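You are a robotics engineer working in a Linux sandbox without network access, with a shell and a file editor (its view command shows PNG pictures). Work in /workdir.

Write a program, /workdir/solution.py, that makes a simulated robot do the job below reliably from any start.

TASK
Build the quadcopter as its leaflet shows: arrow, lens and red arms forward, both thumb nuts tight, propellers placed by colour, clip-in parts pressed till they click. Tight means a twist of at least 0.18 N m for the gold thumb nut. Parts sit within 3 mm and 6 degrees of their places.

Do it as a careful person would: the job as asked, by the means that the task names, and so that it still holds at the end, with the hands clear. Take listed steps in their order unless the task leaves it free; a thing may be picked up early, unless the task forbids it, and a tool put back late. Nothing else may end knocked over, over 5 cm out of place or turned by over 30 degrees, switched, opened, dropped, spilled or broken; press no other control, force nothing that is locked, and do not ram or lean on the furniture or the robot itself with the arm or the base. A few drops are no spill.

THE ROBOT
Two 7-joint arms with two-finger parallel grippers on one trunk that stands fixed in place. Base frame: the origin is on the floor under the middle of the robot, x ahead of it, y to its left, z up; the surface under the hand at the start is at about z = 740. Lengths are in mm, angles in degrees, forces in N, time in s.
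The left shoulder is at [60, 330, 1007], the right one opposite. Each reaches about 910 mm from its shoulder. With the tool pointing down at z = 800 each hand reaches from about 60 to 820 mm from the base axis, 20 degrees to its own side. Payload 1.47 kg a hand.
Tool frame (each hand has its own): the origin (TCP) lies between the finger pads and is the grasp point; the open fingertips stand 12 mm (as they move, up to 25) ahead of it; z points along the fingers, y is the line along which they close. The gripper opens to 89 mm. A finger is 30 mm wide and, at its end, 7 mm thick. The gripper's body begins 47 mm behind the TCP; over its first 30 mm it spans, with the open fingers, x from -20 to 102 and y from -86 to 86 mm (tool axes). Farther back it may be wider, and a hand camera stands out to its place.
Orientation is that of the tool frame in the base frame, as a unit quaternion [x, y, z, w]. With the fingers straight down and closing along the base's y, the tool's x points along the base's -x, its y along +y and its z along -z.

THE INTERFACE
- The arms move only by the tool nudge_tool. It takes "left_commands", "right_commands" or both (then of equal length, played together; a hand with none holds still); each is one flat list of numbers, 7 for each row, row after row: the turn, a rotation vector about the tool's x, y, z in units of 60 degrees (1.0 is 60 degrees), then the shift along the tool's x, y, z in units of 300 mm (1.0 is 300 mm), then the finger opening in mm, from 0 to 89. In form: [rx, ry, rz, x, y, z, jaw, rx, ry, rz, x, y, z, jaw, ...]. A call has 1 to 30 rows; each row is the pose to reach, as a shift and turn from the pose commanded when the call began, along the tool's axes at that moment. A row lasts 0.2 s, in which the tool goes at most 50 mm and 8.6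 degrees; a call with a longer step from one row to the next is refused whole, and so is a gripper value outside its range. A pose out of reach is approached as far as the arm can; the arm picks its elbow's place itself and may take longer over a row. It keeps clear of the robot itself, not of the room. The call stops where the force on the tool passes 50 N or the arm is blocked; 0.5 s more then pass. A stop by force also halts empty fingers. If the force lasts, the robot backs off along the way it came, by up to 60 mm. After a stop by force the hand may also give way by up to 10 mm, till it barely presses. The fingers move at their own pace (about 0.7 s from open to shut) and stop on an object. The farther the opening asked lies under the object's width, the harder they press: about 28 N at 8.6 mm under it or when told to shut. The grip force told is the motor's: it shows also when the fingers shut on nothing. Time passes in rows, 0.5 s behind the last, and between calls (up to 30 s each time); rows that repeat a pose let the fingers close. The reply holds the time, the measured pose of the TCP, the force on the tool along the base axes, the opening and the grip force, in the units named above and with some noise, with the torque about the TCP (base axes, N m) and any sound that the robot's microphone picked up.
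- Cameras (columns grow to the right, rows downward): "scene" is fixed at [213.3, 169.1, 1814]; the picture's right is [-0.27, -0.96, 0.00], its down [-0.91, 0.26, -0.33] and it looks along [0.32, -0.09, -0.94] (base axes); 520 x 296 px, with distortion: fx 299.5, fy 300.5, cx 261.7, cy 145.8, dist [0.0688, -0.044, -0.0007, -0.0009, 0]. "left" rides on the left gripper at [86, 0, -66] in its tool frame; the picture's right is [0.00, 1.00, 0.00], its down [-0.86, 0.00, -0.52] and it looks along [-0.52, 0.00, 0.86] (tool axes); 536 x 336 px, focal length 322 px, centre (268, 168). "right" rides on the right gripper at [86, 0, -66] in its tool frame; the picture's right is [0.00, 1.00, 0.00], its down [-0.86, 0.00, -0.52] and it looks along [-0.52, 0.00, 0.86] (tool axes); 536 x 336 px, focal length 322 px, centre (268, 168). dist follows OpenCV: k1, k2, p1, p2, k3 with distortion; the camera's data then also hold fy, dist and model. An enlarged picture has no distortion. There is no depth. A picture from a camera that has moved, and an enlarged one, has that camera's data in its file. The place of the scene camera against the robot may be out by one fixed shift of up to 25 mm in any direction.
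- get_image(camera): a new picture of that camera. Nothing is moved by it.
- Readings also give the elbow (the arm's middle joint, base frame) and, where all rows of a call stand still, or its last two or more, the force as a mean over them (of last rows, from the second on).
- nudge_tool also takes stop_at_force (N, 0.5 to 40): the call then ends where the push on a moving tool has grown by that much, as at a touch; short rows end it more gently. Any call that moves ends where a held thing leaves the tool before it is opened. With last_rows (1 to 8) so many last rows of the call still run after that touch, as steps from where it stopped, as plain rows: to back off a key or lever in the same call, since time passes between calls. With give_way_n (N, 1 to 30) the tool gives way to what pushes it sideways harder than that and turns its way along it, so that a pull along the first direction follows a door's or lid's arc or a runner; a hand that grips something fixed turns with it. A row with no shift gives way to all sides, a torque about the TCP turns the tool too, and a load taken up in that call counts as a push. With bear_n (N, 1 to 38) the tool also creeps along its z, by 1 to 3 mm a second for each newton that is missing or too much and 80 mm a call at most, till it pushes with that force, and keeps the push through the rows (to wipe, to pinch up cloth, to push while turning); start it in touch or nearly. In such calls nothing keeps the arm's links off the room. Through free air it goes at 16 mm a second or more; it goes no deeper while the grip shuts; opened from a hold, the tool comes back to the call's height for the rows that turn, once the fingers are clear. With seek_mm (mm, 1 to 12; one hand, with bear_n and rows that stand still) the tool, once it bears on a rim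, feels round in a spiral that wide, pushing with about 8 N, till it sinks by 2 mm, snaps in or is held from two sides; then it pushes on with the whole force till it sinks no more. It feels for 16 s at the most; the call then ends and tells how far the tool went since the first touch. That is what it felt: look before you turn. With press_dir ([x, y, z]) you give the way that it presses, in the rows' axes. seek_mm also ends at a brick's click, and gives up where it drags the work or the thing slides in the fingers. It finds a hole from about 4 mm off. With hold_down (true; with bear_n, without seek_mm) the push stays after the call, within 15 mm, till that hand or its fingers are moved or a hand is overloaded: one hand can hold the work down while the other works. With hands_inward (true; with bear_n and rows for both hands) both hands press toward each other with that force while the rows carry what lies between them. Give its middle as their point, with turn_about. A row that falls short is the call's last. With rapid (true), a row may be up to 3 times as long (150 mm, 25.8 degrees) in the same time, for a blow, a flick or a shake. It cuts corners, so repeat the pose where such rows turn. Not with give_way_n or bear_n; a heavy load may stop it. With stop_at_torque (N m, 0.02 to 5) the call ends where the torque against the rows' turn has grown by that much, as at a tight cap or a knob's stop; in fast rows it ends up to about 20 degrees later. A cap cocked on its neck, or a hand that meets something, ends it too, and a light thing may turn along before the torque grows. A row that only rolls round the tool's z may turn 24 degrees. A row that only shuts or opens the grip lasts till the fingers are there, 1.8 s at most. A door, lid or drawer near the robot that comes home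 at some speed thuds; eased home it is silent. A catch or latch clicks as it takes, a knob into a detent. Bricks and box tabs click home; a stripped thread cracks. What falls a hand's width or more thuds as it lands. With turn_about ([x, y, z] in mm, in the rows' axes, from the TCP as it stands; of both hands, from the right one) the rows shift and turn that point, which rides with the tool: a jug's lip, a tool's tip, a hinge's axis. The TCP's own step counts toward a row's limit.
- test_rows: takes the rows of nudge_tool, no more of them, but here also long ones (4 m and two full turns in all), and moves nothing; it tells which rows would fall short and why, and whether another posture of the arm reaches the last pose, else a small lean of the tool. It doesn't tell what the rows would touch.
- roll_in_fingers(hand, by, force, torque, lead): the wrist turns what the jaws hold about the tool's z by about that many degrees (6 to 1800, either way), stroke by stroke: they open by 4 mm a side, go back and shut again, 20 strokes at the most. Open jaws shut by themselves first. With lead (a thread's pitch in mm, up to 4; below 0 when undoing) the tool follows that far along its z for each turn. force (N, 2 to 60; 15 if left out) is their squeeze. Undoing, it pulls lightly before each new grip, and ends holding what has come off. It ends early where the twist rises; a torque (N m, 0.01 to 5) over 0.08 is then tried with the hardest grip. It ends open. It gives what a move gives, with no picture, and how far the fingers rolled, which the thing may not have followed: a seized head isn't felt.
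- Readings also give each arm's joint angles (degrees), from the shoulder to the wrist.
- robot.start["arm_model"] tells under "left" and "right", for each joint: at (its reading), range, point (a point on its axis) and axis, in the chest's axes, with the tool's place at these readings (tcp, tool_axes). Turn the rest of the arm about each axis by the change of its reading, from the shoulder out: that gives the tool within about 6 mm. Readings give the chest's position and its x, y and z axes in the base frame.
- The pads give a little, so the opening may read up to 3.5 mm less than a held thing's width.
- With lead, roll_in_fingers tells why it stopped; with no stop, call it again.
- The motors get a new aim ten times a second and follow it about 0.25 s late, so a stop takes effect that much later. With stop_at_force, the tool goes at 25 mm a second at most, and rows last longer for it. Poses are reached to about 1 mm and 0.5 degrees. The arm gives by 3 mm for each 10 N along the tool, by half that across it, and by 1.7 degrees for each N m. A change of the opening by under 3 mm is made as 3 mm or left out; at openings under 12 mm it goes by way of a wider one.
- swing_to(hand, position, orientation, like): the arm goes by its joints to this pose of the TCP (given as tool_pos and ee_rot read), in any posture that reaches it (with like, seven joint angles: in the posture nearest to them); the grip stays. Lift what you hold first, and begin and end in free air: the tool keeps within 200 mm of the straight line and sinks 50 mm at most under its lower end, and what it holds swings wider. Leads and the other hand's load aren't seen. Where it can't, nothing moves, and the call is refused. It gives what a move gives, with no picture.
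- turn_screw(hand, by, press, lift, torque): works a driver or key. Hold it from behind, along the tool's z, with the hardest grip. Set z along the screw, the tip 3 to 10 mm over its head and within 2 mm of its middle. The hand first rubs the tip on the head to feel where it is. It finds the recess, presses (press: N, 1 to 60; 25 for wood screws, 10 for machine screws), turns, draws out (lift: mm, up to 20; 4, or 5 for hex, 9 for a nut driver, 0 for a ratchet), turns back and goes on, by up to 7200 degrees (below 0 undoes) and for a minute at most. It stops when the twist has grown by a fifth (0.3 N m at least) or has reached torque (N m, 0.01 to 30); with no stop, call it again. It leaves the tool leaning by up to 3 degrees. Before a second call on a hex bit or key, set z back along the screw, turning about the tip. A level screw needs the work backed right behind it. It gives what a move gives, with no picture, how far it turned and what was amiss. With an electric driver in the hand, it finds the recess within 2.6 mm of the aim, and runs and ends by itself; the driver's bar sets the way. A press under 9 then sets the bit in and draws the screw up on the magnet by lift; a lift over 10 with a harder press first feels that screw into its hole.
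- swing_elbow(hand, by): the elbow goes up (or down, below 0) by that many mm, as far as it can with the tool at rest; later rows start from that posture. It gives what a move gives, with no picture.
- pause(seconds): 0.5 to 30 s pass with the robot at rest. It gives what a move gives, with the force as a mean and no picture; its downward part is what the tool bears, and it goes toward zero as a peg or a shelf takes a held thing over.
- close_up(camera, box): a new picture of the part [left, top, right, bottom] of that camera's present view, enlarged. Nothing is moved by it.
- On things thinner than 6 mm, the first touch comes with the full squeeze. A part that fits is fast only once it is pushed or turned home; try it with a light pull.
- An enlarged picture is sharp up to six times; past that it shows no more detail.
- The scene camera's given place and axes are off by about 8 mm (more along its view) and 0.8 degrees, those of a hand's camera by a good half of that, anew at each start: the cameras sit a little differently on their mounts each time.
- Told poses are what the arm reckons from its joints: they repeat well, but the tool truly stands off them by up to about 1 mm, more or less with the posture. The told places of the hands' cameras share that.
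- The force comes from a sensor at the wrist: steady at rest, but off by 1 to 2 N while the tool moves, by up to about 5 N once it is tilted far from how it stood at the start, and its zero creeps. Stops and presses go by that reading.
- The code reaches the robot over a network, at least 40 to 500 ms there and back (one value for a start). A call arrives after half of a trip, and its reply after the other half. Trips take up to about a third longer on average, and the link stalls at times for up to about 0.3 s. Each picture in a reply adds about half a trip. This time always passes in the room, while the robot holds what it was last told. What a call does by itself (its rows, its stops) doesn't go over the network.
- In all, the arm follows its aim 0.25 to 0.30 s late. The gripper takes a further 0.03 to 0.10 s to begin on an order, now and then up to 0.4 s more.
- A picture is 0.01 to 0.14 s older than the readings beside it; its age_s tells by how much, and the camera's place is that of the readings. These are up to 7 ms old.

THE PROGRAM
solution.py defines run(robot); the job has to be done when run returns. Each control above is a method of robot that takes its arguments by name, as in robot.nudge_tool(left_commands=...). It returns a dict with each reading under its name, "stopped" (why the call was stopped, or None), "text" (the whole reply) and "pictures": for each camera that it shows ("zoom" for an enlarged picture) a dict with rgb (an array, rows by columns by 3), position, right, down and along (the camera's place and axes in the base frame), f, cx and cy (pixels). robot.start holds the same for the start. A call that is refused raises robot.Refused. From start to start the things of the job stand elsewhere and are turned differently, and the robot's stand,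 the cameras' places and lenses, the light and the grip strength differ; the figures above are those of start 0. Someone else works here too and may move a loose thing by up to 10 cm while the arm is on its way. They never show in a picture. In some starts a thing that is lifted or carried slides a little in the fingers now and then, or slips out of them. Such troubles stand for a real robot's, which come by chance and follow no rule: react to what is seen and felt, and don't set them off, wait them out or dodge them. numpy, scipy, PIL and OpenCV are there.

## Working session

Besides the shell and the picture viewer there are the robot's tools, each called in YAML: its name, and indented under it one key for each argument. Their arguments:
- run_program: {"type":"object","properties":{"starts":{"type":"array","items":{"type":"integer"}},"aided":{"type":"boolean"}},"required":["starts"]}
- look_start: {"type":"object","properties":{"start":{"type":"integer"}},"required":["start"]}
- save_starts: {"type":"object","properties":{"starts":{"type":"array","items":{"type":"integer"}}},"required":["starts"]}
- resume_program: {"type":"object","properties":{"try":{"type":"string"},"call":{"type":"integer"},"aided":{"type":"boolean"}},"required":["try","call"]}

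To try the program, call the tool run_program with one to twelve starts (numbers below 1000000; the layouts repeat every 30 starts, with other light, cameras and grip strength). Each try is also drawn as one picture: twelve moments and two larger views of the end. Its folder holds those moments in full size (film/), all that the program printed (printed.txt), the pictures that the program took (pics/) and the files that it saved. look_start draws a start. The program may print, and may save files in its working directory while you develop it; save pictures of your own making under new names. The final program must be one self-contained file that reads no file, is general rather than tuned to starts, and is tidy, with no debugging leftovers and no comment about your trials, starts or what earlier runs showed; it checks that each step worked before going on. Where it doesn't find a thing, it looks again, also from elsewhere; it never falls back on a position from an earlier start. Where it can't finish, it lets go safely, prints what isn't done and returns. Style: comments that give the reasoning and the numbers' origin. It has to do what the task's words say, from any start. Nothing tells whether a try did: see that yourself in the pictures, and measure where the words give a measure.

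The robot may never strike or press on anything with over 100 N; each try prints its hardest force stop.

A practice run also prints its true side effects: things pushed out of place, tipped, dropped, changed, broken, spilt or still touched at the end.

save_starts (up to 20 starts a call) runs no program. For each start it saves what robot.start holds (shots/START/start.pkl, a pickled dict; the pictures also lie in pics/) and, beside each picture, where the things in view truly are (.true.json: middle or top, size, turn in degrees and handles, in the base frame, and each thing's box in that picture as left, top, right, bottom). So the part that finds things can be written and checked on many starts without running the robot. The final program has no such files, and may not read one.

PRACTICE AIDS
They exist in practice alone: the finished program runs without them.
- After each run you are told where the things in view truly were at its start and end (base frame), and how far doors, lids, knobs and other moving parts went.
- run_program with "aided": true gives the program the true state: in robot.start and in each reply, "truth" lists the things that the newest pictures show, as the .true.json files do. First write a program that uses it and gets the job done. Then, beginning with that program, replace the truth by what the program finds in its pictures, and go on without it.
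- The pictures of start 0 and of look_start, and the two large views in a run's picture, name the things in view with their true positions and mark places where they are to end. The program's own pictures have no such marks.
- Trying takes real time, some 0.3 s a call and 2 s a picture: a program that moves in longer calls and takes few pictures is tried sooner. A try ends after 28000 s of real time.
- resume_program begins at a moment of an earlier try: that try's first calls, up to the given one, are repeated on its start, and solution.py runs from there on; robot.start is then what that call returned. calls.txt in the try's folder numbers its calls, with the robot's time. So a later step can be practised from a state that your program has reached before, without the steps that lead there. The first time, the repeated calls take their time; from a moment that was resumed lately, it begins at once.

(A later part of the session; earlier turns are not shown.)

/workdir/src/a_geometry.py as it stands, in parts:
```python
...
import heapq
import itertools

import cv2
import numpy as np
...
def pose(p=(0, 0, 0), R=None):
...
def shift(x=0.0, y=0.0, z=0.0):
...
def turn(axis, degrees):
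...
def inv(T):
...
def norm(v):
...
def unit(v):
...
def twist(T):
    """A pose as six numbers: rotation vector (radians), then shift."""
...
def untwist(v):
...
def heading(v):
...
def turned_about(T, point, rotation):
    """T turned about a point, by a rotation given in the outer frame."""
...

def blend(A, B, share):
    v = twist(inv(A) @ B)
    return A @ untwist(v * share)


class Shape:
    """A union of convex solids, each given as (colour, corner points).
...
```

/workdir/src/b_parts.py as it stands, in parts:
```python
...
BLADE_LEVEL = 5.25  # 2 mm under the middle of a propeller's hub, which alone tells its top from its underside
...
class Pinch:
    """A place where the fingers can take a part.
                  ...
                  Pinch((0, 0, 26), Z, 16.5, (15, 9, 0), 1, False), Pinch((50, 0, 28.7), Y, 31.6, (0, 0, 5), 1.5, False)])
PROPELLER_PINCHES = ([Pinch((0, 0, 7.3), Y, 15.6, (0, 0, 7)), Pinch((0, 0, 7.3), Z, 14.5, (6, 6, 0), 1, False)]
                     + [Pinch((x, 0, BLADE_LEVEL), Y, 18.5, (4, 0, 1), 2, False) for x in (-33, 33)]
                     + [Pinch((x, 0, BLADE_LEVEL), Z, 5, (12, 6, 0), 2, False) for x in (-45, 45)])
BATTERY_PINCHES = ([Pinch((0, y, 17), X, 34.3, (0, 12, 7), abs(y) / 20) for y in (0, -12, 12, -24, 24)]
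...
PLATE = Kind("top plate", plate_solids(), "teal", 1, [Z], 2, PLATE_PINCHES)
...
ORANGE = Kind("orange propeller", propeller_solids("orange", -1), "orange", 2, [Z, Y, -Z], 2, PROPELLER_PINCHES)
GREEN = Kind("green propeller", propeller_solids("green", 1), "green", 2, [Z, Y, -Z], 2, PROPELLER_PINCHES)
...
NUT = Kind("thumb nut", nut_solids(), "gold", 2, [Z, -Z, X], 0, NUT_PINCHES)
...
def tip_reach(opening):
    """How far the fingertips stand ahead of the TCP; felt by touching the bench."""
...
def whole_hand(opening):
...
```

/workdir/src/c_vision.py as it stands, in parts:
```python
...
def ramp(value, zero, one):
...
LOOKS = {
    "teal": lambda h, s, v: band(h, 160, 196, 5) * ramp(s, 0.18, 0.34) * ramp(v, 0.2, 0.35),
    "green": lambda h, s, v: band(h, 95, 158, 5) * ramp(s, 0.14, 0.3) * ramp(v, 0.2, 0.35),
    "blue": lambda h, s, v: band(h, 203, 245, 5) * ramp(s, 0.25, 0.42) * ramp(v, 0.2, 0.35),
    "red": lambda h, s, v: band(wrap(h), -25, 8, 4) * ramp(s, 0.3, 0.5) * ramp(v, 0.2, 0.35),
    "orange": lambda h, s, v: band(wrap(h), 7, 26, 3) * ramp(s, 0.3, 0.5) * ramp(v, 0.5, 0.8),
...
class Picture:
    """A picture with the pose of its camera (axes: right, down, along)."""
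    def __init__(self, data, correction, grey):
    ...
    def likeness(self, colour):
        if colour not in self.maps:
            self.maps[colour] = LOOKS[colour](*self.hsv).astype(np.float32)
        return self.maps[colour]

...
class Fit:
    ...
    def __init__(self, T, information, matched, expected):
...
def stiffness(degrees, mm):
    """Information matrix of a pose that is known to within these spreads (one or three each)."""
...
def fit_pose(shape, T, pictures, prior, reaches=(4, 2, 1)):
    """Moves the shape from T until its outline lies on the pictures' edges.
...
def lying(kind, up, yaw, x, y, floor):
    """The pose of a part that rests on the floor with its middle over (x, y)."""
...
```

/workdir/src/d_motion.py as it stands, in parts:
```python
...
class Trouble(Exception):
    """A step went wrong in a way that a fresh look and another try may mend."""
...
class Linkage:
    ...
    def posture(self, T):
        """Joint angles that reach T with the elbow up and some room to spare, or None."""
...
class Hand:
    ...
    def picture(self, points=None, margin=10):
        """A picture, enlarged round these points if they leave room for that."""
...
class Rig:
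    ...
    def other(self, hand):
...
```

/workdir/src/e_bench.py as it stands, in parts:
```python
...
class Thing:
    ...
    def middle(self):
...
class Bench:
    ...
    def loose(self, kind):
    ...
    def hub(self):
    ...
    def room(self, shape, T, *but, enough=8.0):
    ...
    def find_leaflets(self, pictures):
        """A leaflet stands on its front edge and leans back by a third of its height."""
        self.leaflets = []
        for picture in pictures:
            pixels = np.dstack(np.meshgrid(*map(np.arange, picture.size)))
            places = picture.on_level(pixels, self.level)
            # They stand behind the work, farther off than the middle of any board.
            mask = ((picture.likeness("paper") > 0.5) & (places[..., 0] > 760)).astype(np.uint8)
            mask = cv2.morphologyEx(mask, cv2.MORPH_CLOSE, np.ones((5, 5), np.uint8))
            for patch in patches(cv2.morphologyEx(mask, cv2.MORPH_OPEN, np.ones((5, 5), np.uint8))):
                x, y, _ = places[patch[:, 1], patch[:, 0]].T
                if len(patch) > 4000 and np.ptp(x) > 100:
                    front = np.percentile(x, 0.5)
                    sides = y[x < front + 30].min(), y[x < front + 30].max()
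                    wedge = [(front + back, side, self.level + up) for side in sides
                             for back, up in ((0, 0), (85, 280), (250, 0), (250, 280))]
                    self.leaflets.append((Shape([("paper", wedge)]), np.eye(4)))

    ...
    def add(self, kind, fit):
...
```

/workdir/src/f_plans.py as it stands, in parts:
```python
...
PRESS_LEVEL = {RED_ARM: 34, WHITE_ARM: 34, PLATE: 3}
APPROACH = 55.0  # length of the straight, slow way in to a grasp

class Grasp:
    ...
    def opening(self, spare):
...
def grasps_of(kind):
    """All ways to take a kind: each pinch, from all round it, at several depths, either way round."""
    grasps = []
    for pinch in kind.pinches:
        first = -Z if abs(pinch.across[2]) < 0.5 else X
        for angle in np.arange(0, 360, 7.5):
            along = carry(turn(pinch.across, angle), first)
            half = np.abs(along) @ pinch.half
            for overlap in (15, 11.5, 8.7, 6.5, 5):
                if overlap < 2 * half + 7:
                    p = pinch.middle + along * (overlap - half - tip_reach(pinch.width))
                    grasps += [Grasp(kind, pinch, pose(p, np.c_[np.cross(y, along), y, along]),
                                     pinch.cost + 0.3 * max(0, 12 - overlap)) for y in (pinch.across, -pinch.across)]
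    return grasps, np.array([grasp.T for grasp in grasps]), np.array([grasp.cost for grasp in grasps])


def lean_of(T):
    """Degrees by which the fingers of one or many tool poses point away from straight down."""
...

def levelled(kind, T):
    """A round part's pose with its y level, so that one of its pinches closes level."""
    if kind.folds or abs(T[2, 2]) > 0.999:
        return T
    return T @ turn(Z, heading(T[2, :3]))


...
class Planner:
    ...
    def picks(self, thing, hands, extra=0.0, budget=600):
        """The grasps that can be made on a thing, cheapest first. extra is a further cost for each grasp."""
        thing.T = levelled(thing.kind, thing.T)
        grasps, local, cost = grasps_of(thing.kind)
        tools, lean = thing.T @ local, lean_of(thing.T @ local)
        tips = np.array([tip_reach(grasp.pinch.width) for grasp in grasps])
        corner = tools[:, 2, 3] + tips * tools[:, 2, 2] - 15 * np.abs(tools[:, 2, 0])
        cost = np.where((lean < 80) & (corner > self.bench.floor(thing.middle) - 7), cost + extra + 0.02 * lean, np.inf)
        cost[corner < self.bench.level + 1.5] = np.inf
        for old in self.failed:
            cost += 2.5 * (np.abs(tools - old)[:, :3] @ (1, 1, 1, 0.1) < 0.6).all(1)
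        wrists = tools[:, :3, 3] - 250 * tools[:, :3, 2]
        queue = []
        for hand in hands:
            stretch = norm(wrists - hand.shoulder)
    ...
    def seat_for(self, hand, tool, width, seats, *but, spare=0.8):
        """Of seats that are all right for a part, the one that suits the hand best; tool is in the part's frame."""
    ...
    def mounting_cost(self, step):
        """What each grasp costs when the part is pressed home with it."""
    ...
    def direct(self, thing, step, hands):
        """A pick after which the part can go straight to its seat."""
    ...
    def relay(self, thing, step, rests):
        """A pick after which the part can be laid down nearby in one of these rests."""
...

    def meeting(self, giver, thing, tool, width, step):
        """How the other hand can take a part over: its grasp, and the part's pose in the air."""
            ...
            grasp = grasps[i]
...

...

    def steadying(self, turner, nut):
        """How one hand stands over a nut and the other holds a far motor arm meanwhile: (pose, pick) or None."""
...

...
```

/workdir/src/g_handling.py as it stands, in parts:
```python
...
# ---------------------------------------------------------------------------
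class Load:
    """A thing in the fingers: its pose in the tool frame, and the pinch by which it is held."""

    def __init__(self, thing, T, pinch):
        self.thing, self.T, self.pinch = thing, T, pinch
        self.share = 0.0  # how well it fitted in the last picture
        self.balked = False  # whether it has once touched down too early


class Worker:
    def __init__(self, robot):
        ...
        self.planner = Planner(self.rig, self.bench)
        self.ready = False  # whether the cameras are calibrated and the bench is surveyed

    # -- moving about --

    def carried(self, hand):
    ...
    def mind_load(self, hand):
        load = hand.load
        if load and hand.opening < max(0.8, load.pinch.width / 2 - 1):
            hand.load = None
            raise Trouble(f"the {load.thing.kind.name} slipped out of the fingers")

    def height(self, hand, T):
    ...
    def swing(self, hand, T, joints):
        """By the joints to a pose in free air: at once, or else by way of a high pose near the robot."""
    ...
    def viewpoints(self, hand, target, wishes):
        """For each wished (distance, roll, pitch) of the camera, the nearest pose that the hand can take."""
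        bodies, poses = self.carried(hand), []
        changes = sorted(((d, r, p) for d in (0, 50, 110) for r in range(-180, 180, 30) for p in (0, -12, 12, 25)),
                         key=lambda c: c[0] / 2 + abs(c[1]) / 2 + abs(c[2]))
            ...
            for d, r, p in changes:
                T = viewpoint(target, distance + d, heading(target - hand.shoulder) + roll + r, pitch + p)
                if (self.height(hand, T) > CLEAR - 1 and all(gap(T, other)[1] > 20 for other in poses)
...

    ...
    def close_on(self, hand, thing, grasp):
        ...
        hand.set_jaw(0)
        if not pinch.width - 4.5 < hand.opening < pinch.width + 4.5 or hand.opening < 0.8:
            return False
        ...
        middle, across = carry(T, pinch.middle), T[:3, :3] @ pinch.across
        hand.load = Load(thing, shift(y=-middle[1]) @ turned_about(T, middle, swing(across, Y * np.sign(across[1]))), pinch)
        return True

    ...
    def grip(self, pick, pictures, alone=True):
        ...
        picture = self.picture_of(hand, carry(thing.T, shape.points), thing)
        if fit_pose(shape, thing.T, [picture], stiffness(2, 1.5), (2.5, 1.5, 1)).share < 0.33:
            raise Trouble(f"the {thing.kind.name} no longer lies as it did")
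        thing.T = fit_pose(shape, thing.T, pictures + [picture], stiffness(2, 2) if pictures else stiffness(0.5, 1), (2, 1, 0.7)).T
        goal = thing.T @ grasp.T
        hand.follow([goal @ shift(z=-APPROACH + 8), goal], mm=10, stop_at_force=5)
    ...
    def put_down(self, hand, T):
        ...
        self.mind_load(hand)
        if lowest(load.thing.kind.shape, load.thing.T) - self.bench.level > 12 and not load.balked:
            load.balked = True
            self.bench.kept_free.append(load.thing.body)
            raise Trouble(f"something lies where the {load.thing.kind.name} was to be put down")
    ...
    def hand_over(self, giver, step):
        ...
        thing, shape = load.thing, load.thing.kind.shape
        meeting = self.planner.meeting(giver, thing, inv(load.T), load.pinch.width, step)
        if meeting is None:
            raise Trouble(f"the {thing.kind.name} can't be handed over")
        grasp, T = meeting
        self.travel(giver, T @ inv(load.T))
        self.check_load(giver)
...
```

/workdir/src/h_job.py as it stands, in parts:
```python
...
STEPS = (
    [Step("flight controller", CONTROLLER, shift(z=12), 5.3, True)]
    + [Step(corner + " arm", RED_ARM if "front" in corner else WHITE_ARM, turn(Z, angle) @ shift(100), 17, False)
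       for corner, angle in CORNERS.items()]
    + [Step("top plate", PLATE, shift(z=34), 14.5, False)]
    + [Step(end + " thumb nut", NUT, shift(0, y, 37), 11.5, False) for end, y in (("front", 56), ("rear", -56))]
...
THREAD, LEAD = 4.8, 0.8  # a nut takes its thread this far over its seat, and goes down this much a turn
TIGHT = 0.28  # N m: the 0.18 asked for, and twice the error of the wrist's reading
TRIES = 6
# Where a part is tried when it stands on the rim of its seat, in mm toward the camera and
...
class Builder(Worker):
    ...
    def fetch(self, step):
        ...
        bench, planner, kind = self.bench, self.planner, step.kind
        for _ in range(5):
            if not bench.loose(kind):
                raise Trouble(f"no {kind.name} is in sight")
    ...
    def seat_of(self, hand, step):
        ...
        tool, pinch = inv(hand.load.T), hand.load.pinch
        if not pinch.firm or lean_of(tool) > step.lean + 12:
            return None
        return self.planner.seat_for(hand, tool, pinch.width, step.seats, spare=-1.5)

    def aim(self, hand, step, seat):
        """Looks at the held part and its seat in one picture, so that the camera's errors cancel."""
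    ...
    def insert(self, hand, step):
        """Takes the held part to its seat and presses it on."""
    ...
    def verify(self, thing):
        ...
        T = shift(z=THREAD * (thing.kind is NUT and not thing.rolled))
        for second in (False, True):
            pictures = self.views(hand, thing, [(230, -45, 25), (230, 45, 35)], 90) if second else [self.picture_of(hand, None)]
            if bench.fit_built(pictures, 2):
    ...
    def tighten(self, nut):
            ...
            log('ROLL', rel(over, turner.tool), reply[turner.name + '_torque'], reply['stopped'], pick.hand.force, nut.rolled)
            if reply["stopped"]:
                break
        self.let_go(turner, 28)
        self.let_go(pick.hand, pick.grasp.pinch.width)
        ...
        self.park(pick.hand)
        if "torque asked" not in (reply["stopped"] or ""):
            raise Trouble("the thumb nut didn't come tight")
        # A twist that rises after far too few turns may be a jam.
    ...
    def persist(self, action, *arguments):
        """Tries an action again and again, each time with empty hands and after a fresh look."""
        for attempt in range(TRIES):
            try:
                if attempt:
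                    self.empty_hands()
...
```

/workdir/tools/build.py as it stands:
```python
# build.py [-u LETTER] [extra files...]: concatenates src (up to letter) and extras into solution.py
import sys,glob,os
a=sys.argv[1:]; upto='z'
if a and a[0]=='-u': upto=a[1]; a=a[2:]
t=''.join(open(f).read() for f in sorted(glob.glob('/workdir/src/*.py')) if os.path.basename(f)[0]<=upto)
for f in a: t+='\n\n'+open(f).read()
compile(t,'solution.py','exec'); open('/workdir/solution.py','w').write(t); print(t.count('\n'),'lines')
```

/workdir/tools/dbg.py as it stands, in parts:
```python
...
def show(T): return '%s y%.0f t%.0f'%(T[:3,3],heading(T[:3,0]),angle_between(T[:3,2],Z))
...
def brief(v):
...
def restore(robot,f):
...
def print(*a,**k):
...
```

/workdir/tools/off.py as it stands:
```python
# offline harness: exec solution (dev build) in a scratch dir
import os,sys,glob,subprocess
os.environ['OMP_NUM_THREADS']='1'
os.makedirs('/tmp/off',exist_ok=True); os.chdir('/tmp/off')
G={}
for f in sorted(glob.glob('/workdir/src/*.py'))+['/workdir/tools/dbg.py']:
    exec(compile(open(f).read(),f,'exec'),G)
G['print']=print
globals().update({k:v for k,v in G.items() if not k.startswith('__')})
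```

```bash
cd /workdir && python3 - <<'EOF'
import re
def sub(f,a,b,n=1):
    s=open('src/'+f).read(); assert s.count(a)>=1,(f,a); assert n!=1 or s.count(a)==1,(f,a,s.count(a)); open('src/'+f,'w').write(s.replace(a,b))
sub('a_geometry.py','''def blend(A, B, share):
    v = twist(inv(A) @ B)
    return A @ untwist(v * share)


''','')
sub('b_parts.py','''PROPELLER_PINCHES = ([Pinch((0, 0, 7.3), Y, 15.6, (0, 0, 7)), Pinch((0, 0, 7.3), Z, 14.5, (6, 6, 0), 1, False)]
                     + [Pinch((x, 0, BLADE_LEVEL), Y, 18.5, (4, 0, 1), 2, False) for x in (-33, 33)]
''','''# A blade is taken by its faces only: held edge to edge it would flip over between the pads.
PROPELLER_PINCHES = ([Pinch((0, 0, 7.3), Y, 15.6, (0, 0, 7)), Pinch((0, 0, 7.3), Z, 14.5, (6, 6, 0), 1, False)]
''')
sub('c_vision.py','''            self.maps[colour] = LOOKS[colour](*self.hsv).astype(np.float32)
''','''            like = LOOKS[colour](*self.hsv)
            if colour == "gold":  # a nut's flat faces can glare so that no colour is left in them
                like = np.maximum(like, ramp(self.raw[..., :2].min(2).astype(float), 240, 250))
            self.maps[colour] = like.astype(np.float32)
''')
sub('e_bench.py','''                    sides = y[x < front + 30].min(), y[x < front + 30].max()
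''','''                    # Its foot is made up of the leaning face and, seen from aside, the lower edge of
                    # a side wall. Taking either for the other makes the leaflet too wide.
                    eye, foot = picture.camera[:3, 3], x < front + 30
                    share = (front + (eye[2] - self.level) / 3.3 - eye[0]) / (x + (eye[2] - self.level) / 3.3 - eye[0])
                    spans = y[foot], (eye[1] + (y - eye[1]) * share)[foot]
                    sides = max(span.min() for span in spans), min(span.max() for span in spans)
''')
s=open('src/f_plans.py').read()
a=s.index('    def meeting(self'); b=s.index('    def steadying(self')
s=s[:a]+'''    def meeting(self, giver, thing, tool, width, step, gap=0.7, worst=np.inf):
        """How the other hand can take a part over: cost, grasp and the part's pose in the air, or None.

        gap is what has to stay between the hands; grasps that cost more than worst aren't tried.
        """
        kind, taker = thing.kind, self.rig.other(giver)
        grasps, local, cost = grasps_of(kind)
        # Failing a grasp that mounts the part, one that lays it down the right way up will do.
        rest = lying(kind, kind.rests[0], 0, 0, 0, 0) @ local
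        lays = (lean_of(rest) < 50) & (np.abs(rest[:, 2, 1]) < 0.2) & (lowest_tip(kind, rest) > 1.5)
        cost = cost + np.minimum(self.mounting_cost(step), np.where(lays, 4, np.inf))
        cost[local[:, :3, 2] @ tool[:3, 2] > 0.2] = np.inf
        placed = 0
        for i in np.argsort(cost)[:600]:
            grasp = grasps[i]
            if cost[i] >= worst or placed > 5:
                break
            pairs = ((round(width), grasp.opening(6)), (round(width) + 10, grasp.opening(0)))
            if all(room(whole_hand(b), grasp.T, [(whole_hand(min(89, a)), tool)], 3) > gap for a, b in pairs) and grasp.fits:
                T, placed = self.meeting_place(giver, tool, taker, grasp.T), placed + 1
                if T is not None:
                    return cost[i], grasp, T
        return None

    def meeting_place(self, giver, given, taker, taken):
        """A pose of the part before the chest at which both hands come from their own sides."""
        left, right = (given, taken) if giver.side > 0 else (taken, given)
        apart, mean = unit(right[:3, 2] - left[:3, 2]), left[:3, 2] + right[:3, 2]
        level = swing(apart, Y)
        # If the part should fall, it is better off beside the quadcopter than on it.
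        for x, y in sorted(MEETING_SPOTS, key=lambda spot: -min(220, norm(spot - self.bench.hub.T[:2, 3]))):
            options = []
            for angle in range(0, 360, 20):
                T, postures = shift(x, y, self.bench.level + 260) @ turn(Y, angle) @ level, []
                for (hand, tool), back in itertools.product(((giver, given), (taker, taken)), (0, APPROACH + 60)):
                    postures.append(hand.arm.posture(T @ tool @ shift(z=-back)))
                    if postures[-1] is None or room(whole_hand(40), T @ tool @ shift(z=-back), self.bench.leaflets) < 8:
                        break
                else:
                    ease = sum(np.abs(joints[[4, 6]]).sum() for joints in postures) / 600 + (T[:3, :3] @ mean)[2]
                    options.append((ease, len(options), T))
            if options:
                return min(options)[2]
        return None

    def handover(self, thing, step):
        """The pick after which the other hand can take the part over best."""
        tried, best, least = set(), None, np.inf
        for pick in itertools.islice(self.picks(thing, self.rig.hands), 300):
            if pick.cost > least:
                break
            grasp = pick.grasp
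            alike = (grasp.pinch.width, *np.round([*grasp.pinch.middle, grasp.cost, lean_of(grasp.T) / 30], 0))
            if alike not in tried:
                tried.add(alike)
                # More room is asked for here than later, as the part never sits just as planned.
                meeting = self.meeting(pick.hand, thing, grasp.T, grasp.pinch.width, step, 2.5, least - pick.cost)
                if meeting:
                    best, least = pick, pick.cost + meeting[0]
        return best

'''+s[b:]
s=s.replace('''def levelled(kind, T):''','''def lowest_tip(kind, tools):
    """The height of the fingertips' lowest corner for each grasp of a kind, from its tool pose."""
    tips = np.array([tip_reach(grasp.pinch.width) for grasp in grasps_of(kind)[0]])
    return tools[:, 2, 3] + tips * tools[:, 2, 2] - 15 * np.abs(tools[:, 2, 0])


def levelled(kind, T):''')
s=s.replace('''        tips = np.array([tip_reach(grasp.pinch.width) for grasp in grasps])
        corner = tools[:, 2, 3] + tips * tools[:, 2, 2] - 15 * np.abs(tools[:, 2, 0])
''','''        corner = lowest_tip(thing.kind, tools)
''')
s=s.replace('''APPROACH = 55.0''','''MEETING_SPOTS = np.array([(540, 0), (470, 0), (600, 0), (540, 140), (540, -140), (450, 220), (450, -220)])
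APPROACH = 55.0''')
open('src/f_plans.py','w').write(s)

sub('g_handling.py','''    def __init__(self, thing, T, pinch):
        self.thing, self.T, self.pinch = thing, T, pinch
        self.share = 0.0  # how well it fitted in the last picture
        self.balked = False  # whether it has once touched down too early
''','''    def __init__(self, thing, T, pinch, opening):
        self.thing, self.T, self.pinch, self.opening = thing, T, pinch, opening
        self.share = 0.0  # how well it fitted in the last picture
        self.astray = False  # whether it may sit quite otherwise than it is thought to
''')
sub('g_handling.py','''        load = hand.load
        if load and hand.opening < max(0.8, load.pinch.width / 2 - 1):
            hand.load = None
            raise Trouble(f"the {load.thing.kind.name} slipped out of the fingers")
''','''        """Tells from the opening whether the load is still held as it was taken."""
        load = hand.load
        if load and hand.opening < EMPTY:
            hand.load = None
            raise Trouble(f"the {load.thing.kind.name} slipped out of the fingers")
        if load and not load.astray and abs(hand.opening - load.opening) > 3.5:
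            load.astray = True
            raise Trouble(f"the {load.thing.kind.name} has turned over between the fingers")
''')
sub('g_handling.py','''class Load:''','''EMPTY = 0.7  # fingers shut on nothing read less than this; on a blade, the thinnest thing, they read 1.5


class Load:''')
sub('g_handling.py','''or hand.opening < 0.8:''','''or hand.opening < EMPTY:''')
sub('g_handling.py','''        hand.load = Load(thing, shift(y=-middle[1]) @ turned_about(T, middle, swing(across, Y * np.sign(across[1]))), pinch)
''','''        T = shift(y=-middle[1]) @ turned_about(T, middle, swing(across, Y * np.sign(across[1])))
        hand.load = Load(thing, T, pinch, hand.opening)
''')
sub('g_handling.py','''        if fit_pose(shape, thing.T, [picture], stiffness(2, 1.5), (2.5, 1.5, 1)).share < 0.33:
            raise Trouble(f"the {thing.kind.name} no longer lies as it did")
        thing.T = fit_pose(shape, thing.T, pictures + [picture], stiffness(2, 2) if pictures else stiffness(0.5, 1), (2, 1, 0.7)).T
''','''        fit = fit_pose(shape, thing.T, [picture], stiffness(2, 1.5) if pictures else stiffness(0.5, 1), (3, 2, 1, 0.7))
        if fit.share > 0.33 and pictures:
            fit = fit_pose(shape, fit.T, pictures + [picture], stiffness(3, 3), (4, 2, 1, 0.7))
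        if fit.share < 0.33:
            raise Trouble(f"the {thing.kind.name} no longer lies as it did")
        thing.T = fit.T
''')
sub('g_handling.py''','''> 12 and not load.balked:
            load.balked = True
''','''> 12 and not load.astray:
            load.astray = True
''')
sub('g_handling.py','''        grasp, T = meeting
''','''        _, grasp, T = meeting
''')
sub('g_handling.py','''        self.ready = False  # whether the cameras are calibrated and the bench is surveyed
''','''        self.ready = False  # whether the cameras are calibrated and the bench is surveyed
        self.attempt = 0  # how often the present action has gone wrong
''')
sub('g_handling.py','''        bodies, poses = self.carried(hand), []
''','''        # Each new attempt looks from other sides, in case glare or a shadow was to blame.
        bodies, poses, aside = self.carried(hand), [], (0, 25, -25)[self.attempt % 3]
''')
sub('g_handling.py''','''heading(target - hand.shoulder) + roll + r, pitch + p)''','''heading(target - hand.shoulder) + roll + aside + r, pitch + p)''')
sub('h_job.py','''        for attempt in range(TRIES):
            try:
                if attempt:''','''        for self.attempt in range(TRIES):
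            try:
                if self.attempt:''')
sub('h_job.py','''        if not pinch.firm or lean_of(tool) > step.lean + 12:
            return None
        return self.planner.seat_for(hand, tool, pinch.width, step.seats, spare=-1.5)
''','''        if not pinch.firm or lean_of(tool) > step.lean + 12:
            return None
        # Should the fingertips land on the seat's rim just before the part is home, a fingertip does the rest.
        return self.planner.seat_for(hand, shift(z=2.5) @ tool, pinch.width, step.seats, spare=-1.5)
''')
sub('h_job.py','''        for second in (False, True):
''','''        for second in (True,) if hand.parked else (False, True):
''')
sub('h_job.py','''        for _ in range(5):
            # The fingers follow''','''        twists = []
        for _ in range(6):
            # The fingers follow''')
sub('h_job.py','''            if reply["stopped"]:
                break
''','''            # Weak fingers slip short of the twist asked for; the reply then tells how much they gave.
            told = re.search(r"about ([\\d.]+) N m", reply["stopped"] or "")
            if reply["stopped"]:
                twists.append(TIGHT if "torque asked" in reply["stopped"] else float(told[1]) if told else 0.0)
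                if twists[-1] in (0, TIGHT) or len(twists) > 2:
                    break
''')
sub('h_job.py','''        if "torque asked" not in (reply["stopped"] or ""):
''','''        if max(twists, default=0) < TIGHT_ENOUGH:
''')
sub('h_job.py','''TIGHT = 0.28  # N m: the 0.18 asked for, and twice the error of the wrist's reading
''','''# N m. The task asks for 0.18, and the wrist's reading is good to about 0.02.
TIGHT, TIGHT_ENOUGH = 0.28, 0.21
''')
sub('a_geometry.py','''import itertools
''','''import itertools
import re
''')
EOF
cat > /tmp/a.py <<'EOF'
import sys; sys.path.insert(0,'/workdir/tools')
from off import *
def gb(g): return 'G(mid%s ac%s w%.0f p%s z%s cost%.1f)'%(g.pinch.middle,g.pinch.across,g.pinch.width,g.T[:3,3],g.T[:3,2],g.cost)
for f,kind,step in (('017_start67/s05_309',ORANGE,STEPS[11]),('017_start62/s14_665',GREEN,STEPS[14]),('017_start60/s07_380',NUT,STEPS[7])):
    b=restore(None,'/workdir/runs/%s.pkl'%f); P=b.planner
    print(b.bench.hub.T[:3,3])
    for t in b.bench.loose(kind):
        if f.startswith('017_start62'): t.T=pose((599.6,-238.8,754.6))@turn(Z,-83)@turn(X,180)
        print(brief(t))
        d=P.direct(t,step,b.rig.hands); print(' direct',brief(d))
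        if d: continue
        t0=time.time()
        h=P.handover(t,step); print(' handover',brief(h),gb(h.grasp),time.time()-t0)
        for dz in (0,1.5,-1.5):
            m=P.meeting(h.hand,t,h.grasp.T@shift(z=dz),h.grasp.pinch.width,step); print('   ',m and (gb(m[1]),show(m[2])))
def pic(run,n,b):
    d=pickle.load(open('/workdir/runs/%s/p%03d.pkl'%(run,n),'rb'))
    h=[h for h in b.rig.hands if h.name==d['hand']][0]
    p=Picture(dict(d['data'],rgb=cv2.imdecode(d['jpg'],1)),h.correction,h.grey); p.n=n; return p
for r,f in (('017_start67','s05_309'),('017_start60','s07_380'),('017_start62','s14_665')):
    b=restore(None,'/workdir/runs/%s/%s.pkl'%(r,f))
    b.bench.find_leaflets([pic(r,n,b) for n in range(1,7)])
    print([(s.low[:2],s.high[1].round()) for s,_ in b.bench.leaflets])
    for t in b.bench.loose(PLATE):
        for p in itertools.islice(b.planner.picks(t,b.rig.hands),3): print(brief(p))
        print(brief(b.planner.relay(t,STEPS[5],[Z])))
EOF
python3 /tmp/a.py
```

```text
[379.9  42.  739. ]
orange propeller@[ 657.5 -275.3  755. ] y90 t0
 direct Pick(right w16 mid[0.  0.  7.3] lean0 inpart0 roll85 spare8 cost1.2)
orange propeller@[ 460.5 -174.1  750.2] y-177 t96
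 direct None
 handover Pick(right w5 mid[45.   0.   5.2] lean9 inpart90 roll-27 spare8 cost3.2) G(mid[45.   0.   5.2] ac[0. 0. 1.] w5 p[47.7 20.5  5.2] z[-0.1 -1.   0. ] cost2.1) 1.2976856231689453
    ('G(mid[0.  0.  7.3] ac[0. 1. 0.] w16 p[ 0.   0.  24.2] z[ 0.  0. -1.] cost0.0)', '[600.    0.  999.3] y-175 t45')
    ('G(mid[0.  0.  7.3] ac[0. 1. 0.] w16 p[ 0.   0.  24.2] z[ 0.  0. -1.] cost0.0)', '[600.    0.  999.3] y-175 t45')
    ('G(mid[0.  0.  7.3] ac[0. 1. 0.] w16 p[ 0.   0.  24.2] z[ 0.  0. -1.] cost0.0)', '[600.    0.  999.3] y-175 t45')
[378.4 -22.9 739.7]
green propeller@[ 599.6 -238.8  754.6] y-83 t180
 direct None
 handover Pick(right w16 mid[0.  0.  7.3] lean0 inpart180 roll87 spare8 cost2.5) G(mid[0.  0.  7.3] ac[0. 1. 0.] w16 p[  0.    0.  -18.1] z[-0.  0.  1.] cost1.6) 0.5231008529663086
    ('G(mid[0.  0.  7.3] ac[0. 1. 0.] w16 p[ 0.   0.  32.7] z[ 0.  0. -1.] cost1.6)', '[600.    0.  999.7] y-180 t90')
    ('G(mid[0.  0.  7.3] ac[0. 1. 0.] w16 p[ 0.   0.  34.2] z[ 0.  0. -1.] cost2.1)', '[600.    0.  999.7] y-180 t90')
    ('G(mid[0.  0.  7.3] ac[0. 1. 0.] w16 p[ 0.   0.  32.7] z[ 0.  0. -1.] cost1.6)', '[600.    0.  999.7] y-180 t90')
[379.5  -0.  738. ]
thumb nut@[ 749.8 -423.8  759.2] y180 t179
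 direct None
 handover Pick(right w16 mid[0.  0.  5.5] lean1 inpart180 roll7 spare8 cost2.9) G(mid[0.  0.  5.5] ac[0. 1. 0.] w16 p[  0.    0.  -18.2] z[-0.  0.  1.] cost2.1) 1.7534732818603516
    ('G(mid[ 0.   0.  16.9] ac[-1.  0.  0.] w26 p[ 0.   0.  34.9] z[ 0.  0. -1.] cost0.1)', '[600.    0.  999.3] y-180 t90')
    ('G(mid[ 0.   0.  16.9] ac[-1.  0.  0.] w26 p[ 0.   0.  34.9] z[ 0.  0. -1.] cost0.1)', '[600.    0.  999.3] y-180 t90')
    ('G(mid[ 0.   0.  16.9] ac[0. 1. 0.] w26 p[ 0.   0.  31.4] z[ 0.  0. -1.] cost0.0)', '[600.    0.  999.3] y-180 t90')
[(array([800.8, 546.3]), np.float64(746.0)), (array([801.5,  13.4]), np.float64(235.0)), (array([ 801. , -182.1]), np.float64(242.0)), (array([ 802.4, -173.3]), np.float64(-31.0)), (array([ 760.8, -749.1]), np.float64(-599.0))]
Pick(left w41 mid[ 0. 14.  9.] lean29 inpart38 roll19 spare8 cost2.9)
Pick(left w41 mid[0. 0. 9.] lean36 inpart45 roll20 spare8 cost3.1)
Pick(left w41 mid[ 0. 14.  9.] lean29 inpart38 roll-161 spare8 cost3.4)
Pick(left w41 mid[ 0. 14.  9.] lean29 inpart38 roll19 spare8 cost3.7)
[(array([798. , 598.2]), np.float64(745.0)), (array([795.5,  31.3]), np.float64(308.0)), (array([ 796.4, -104.9]), np.float64(319.0)), (array([ 761.3, -688.4]), np.float64(-547.0))]
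[(array([849.2, 441.2]), np.float64(731.0)), (array([842.9,  12.2]), np.float64(125.0)), (array([ 844.2, -280.6]), np.float64(134.0)), (array([ 846.3, -285.6]), np.float64(-20.0))]
```

```bash
cd /workdir && python3 - <<'EOF'
def sub(f,a,b,n=1):
    s=open('src/'+f).read(); assert s.count(a)==1,(f,a,s.count(a)); open('src/'+f,'w').write(s.replace(a,b))
sub('f_plans.py','pinch.cost + 0.3 * max(0, 12 - overlap))','pinch.cost + 0.05 * max(0, 12 - overlap) ** 2)')
sub('f_plans.py','step, gap=0.7, worst=np.inf):','step, gap=2.5, worst=np.inf):')
sub('f_plans.py','''                # More room is asked for here than later, as the part never sits just as planned.
                meeting = self.meeting(pick.hand, thing, grasp.T, grasp.pinch.width, step, 2.5, least - pick.cost)
''','''                meeting = self.meeting(pick.hand, thing, grasp.T, grasp.pinch.width, step, worst=least - pick.cost)
''')
sub('g_handling.py','''        meeting = self.planner.meeting(giver, thing, inv(load.T), load.pinch.width, step)
''','''        # The part never sits just as planned; if need be, less room between the hands will do.
        situation = giver, thing, inv(load.T), load.pinch.width, step
        meeting = self.planner.meeting(*situation) or self.planner.meeting(*situation, gap=0.5)
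''')
EOF
python3 /tmp/a.py | grep -A3 handover | cut -c1-170; python3 tools/build.py tools/dbg.py; python3 tools/lint.py
```

```text
 handover Pick(right w5 mid[45.   0.   5.2] lean9 inpart90 roll-27 spare8 cost3.1) G(mid[45.   0.   5.2] ac[0. 0. 1.] w5 p[47.7 20.5  5.2] z[-0.1 -1.   0. ] cost2.0) 1.31
    ('G(mid[0.  0.  7.3] ac[0. 1. 0.] w16 p[ 0.   0.  24.2] z[ 0.  0. -1.] cost0.0)', '[600.    0.  999.3] y-175 t45')
    ('G(mid[0.  0.  7.3] ac[0. 1. 0.] w16 p[ 0.   0.  24.2] z[ 0.  0. -1.] cost0.0)', '[600.    0.  999.3] y-175 t45')
    ('G(mid[0.  0.  7.3] ac[0. 1. 0.] w16 p[ 0.   0.  24.2] z[ 0.  0. -1.] cost0.0)', '[600.    0.  999.3] y-175 t45')
--
 handover Pick(right w16 mid[0.  0.  7.3] lean0 inpart180 roll87 spare8 cost2.4) G(mid[0.  0.  7.3] ac[0. 1. 0.] w16 p[  0.    0.  -18.1] z[-0.  0.  1.] cost1.5) 0.509374
    ('G(mid[0.  0.  7.3] ac[0. 1. 0.] w16 p[ 0.   0.  34.2] z[ 0.  0. -1.] cost2.5)', '[600.    0.  999.7] y-180 t90')
    None
    ('G(mid[0.  0.  7.3] ac[0. 1. 0.] w16 p[ 0.   0.  32.7] z[ 0.  0. -1.] cost1.5)', '[600.    0.  999.7] y-180 t90')
--
 handover Pick(right w16 mid[0.  0.  5.5] lean1 inpart180 roll7 spare8 cost1.8) G(mid[0.  0.  5.5] ac[0. 1. 0.] w16 p[  0.   0. -16.] z[-0.  0.  1.] cost1.0) 0.9140841960
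    ('G(mid[ 0.   0.  16.9] ac[-0.3  1.   0. ] w26 p[ 0.   0.  37.7] z[ 0.  0. -1.] cost0.5)', '[600.    0.  999.3] y-180 t90')
    ('G(mid[ 0.   0.  16.9] ac[-0.3  1.   0. ] w26 p[ 0.   0.  37.7] z[ 0.  0. -1.] cost0.5)', '[600.    0.  999.3] y-180 t90')
    ('G(mid[ 0.   0.  16.9] ac[-0.7  0.7  0. ] w26 p[ 0.   0.  34.9] z[ 0.  0. -1.] cost0.0)', '[600.    0.  999.3] y-180 t90')
2283 lines
undefined __builtins__ in print
unused ['PICS', 'os', 'restore', 'run']
```

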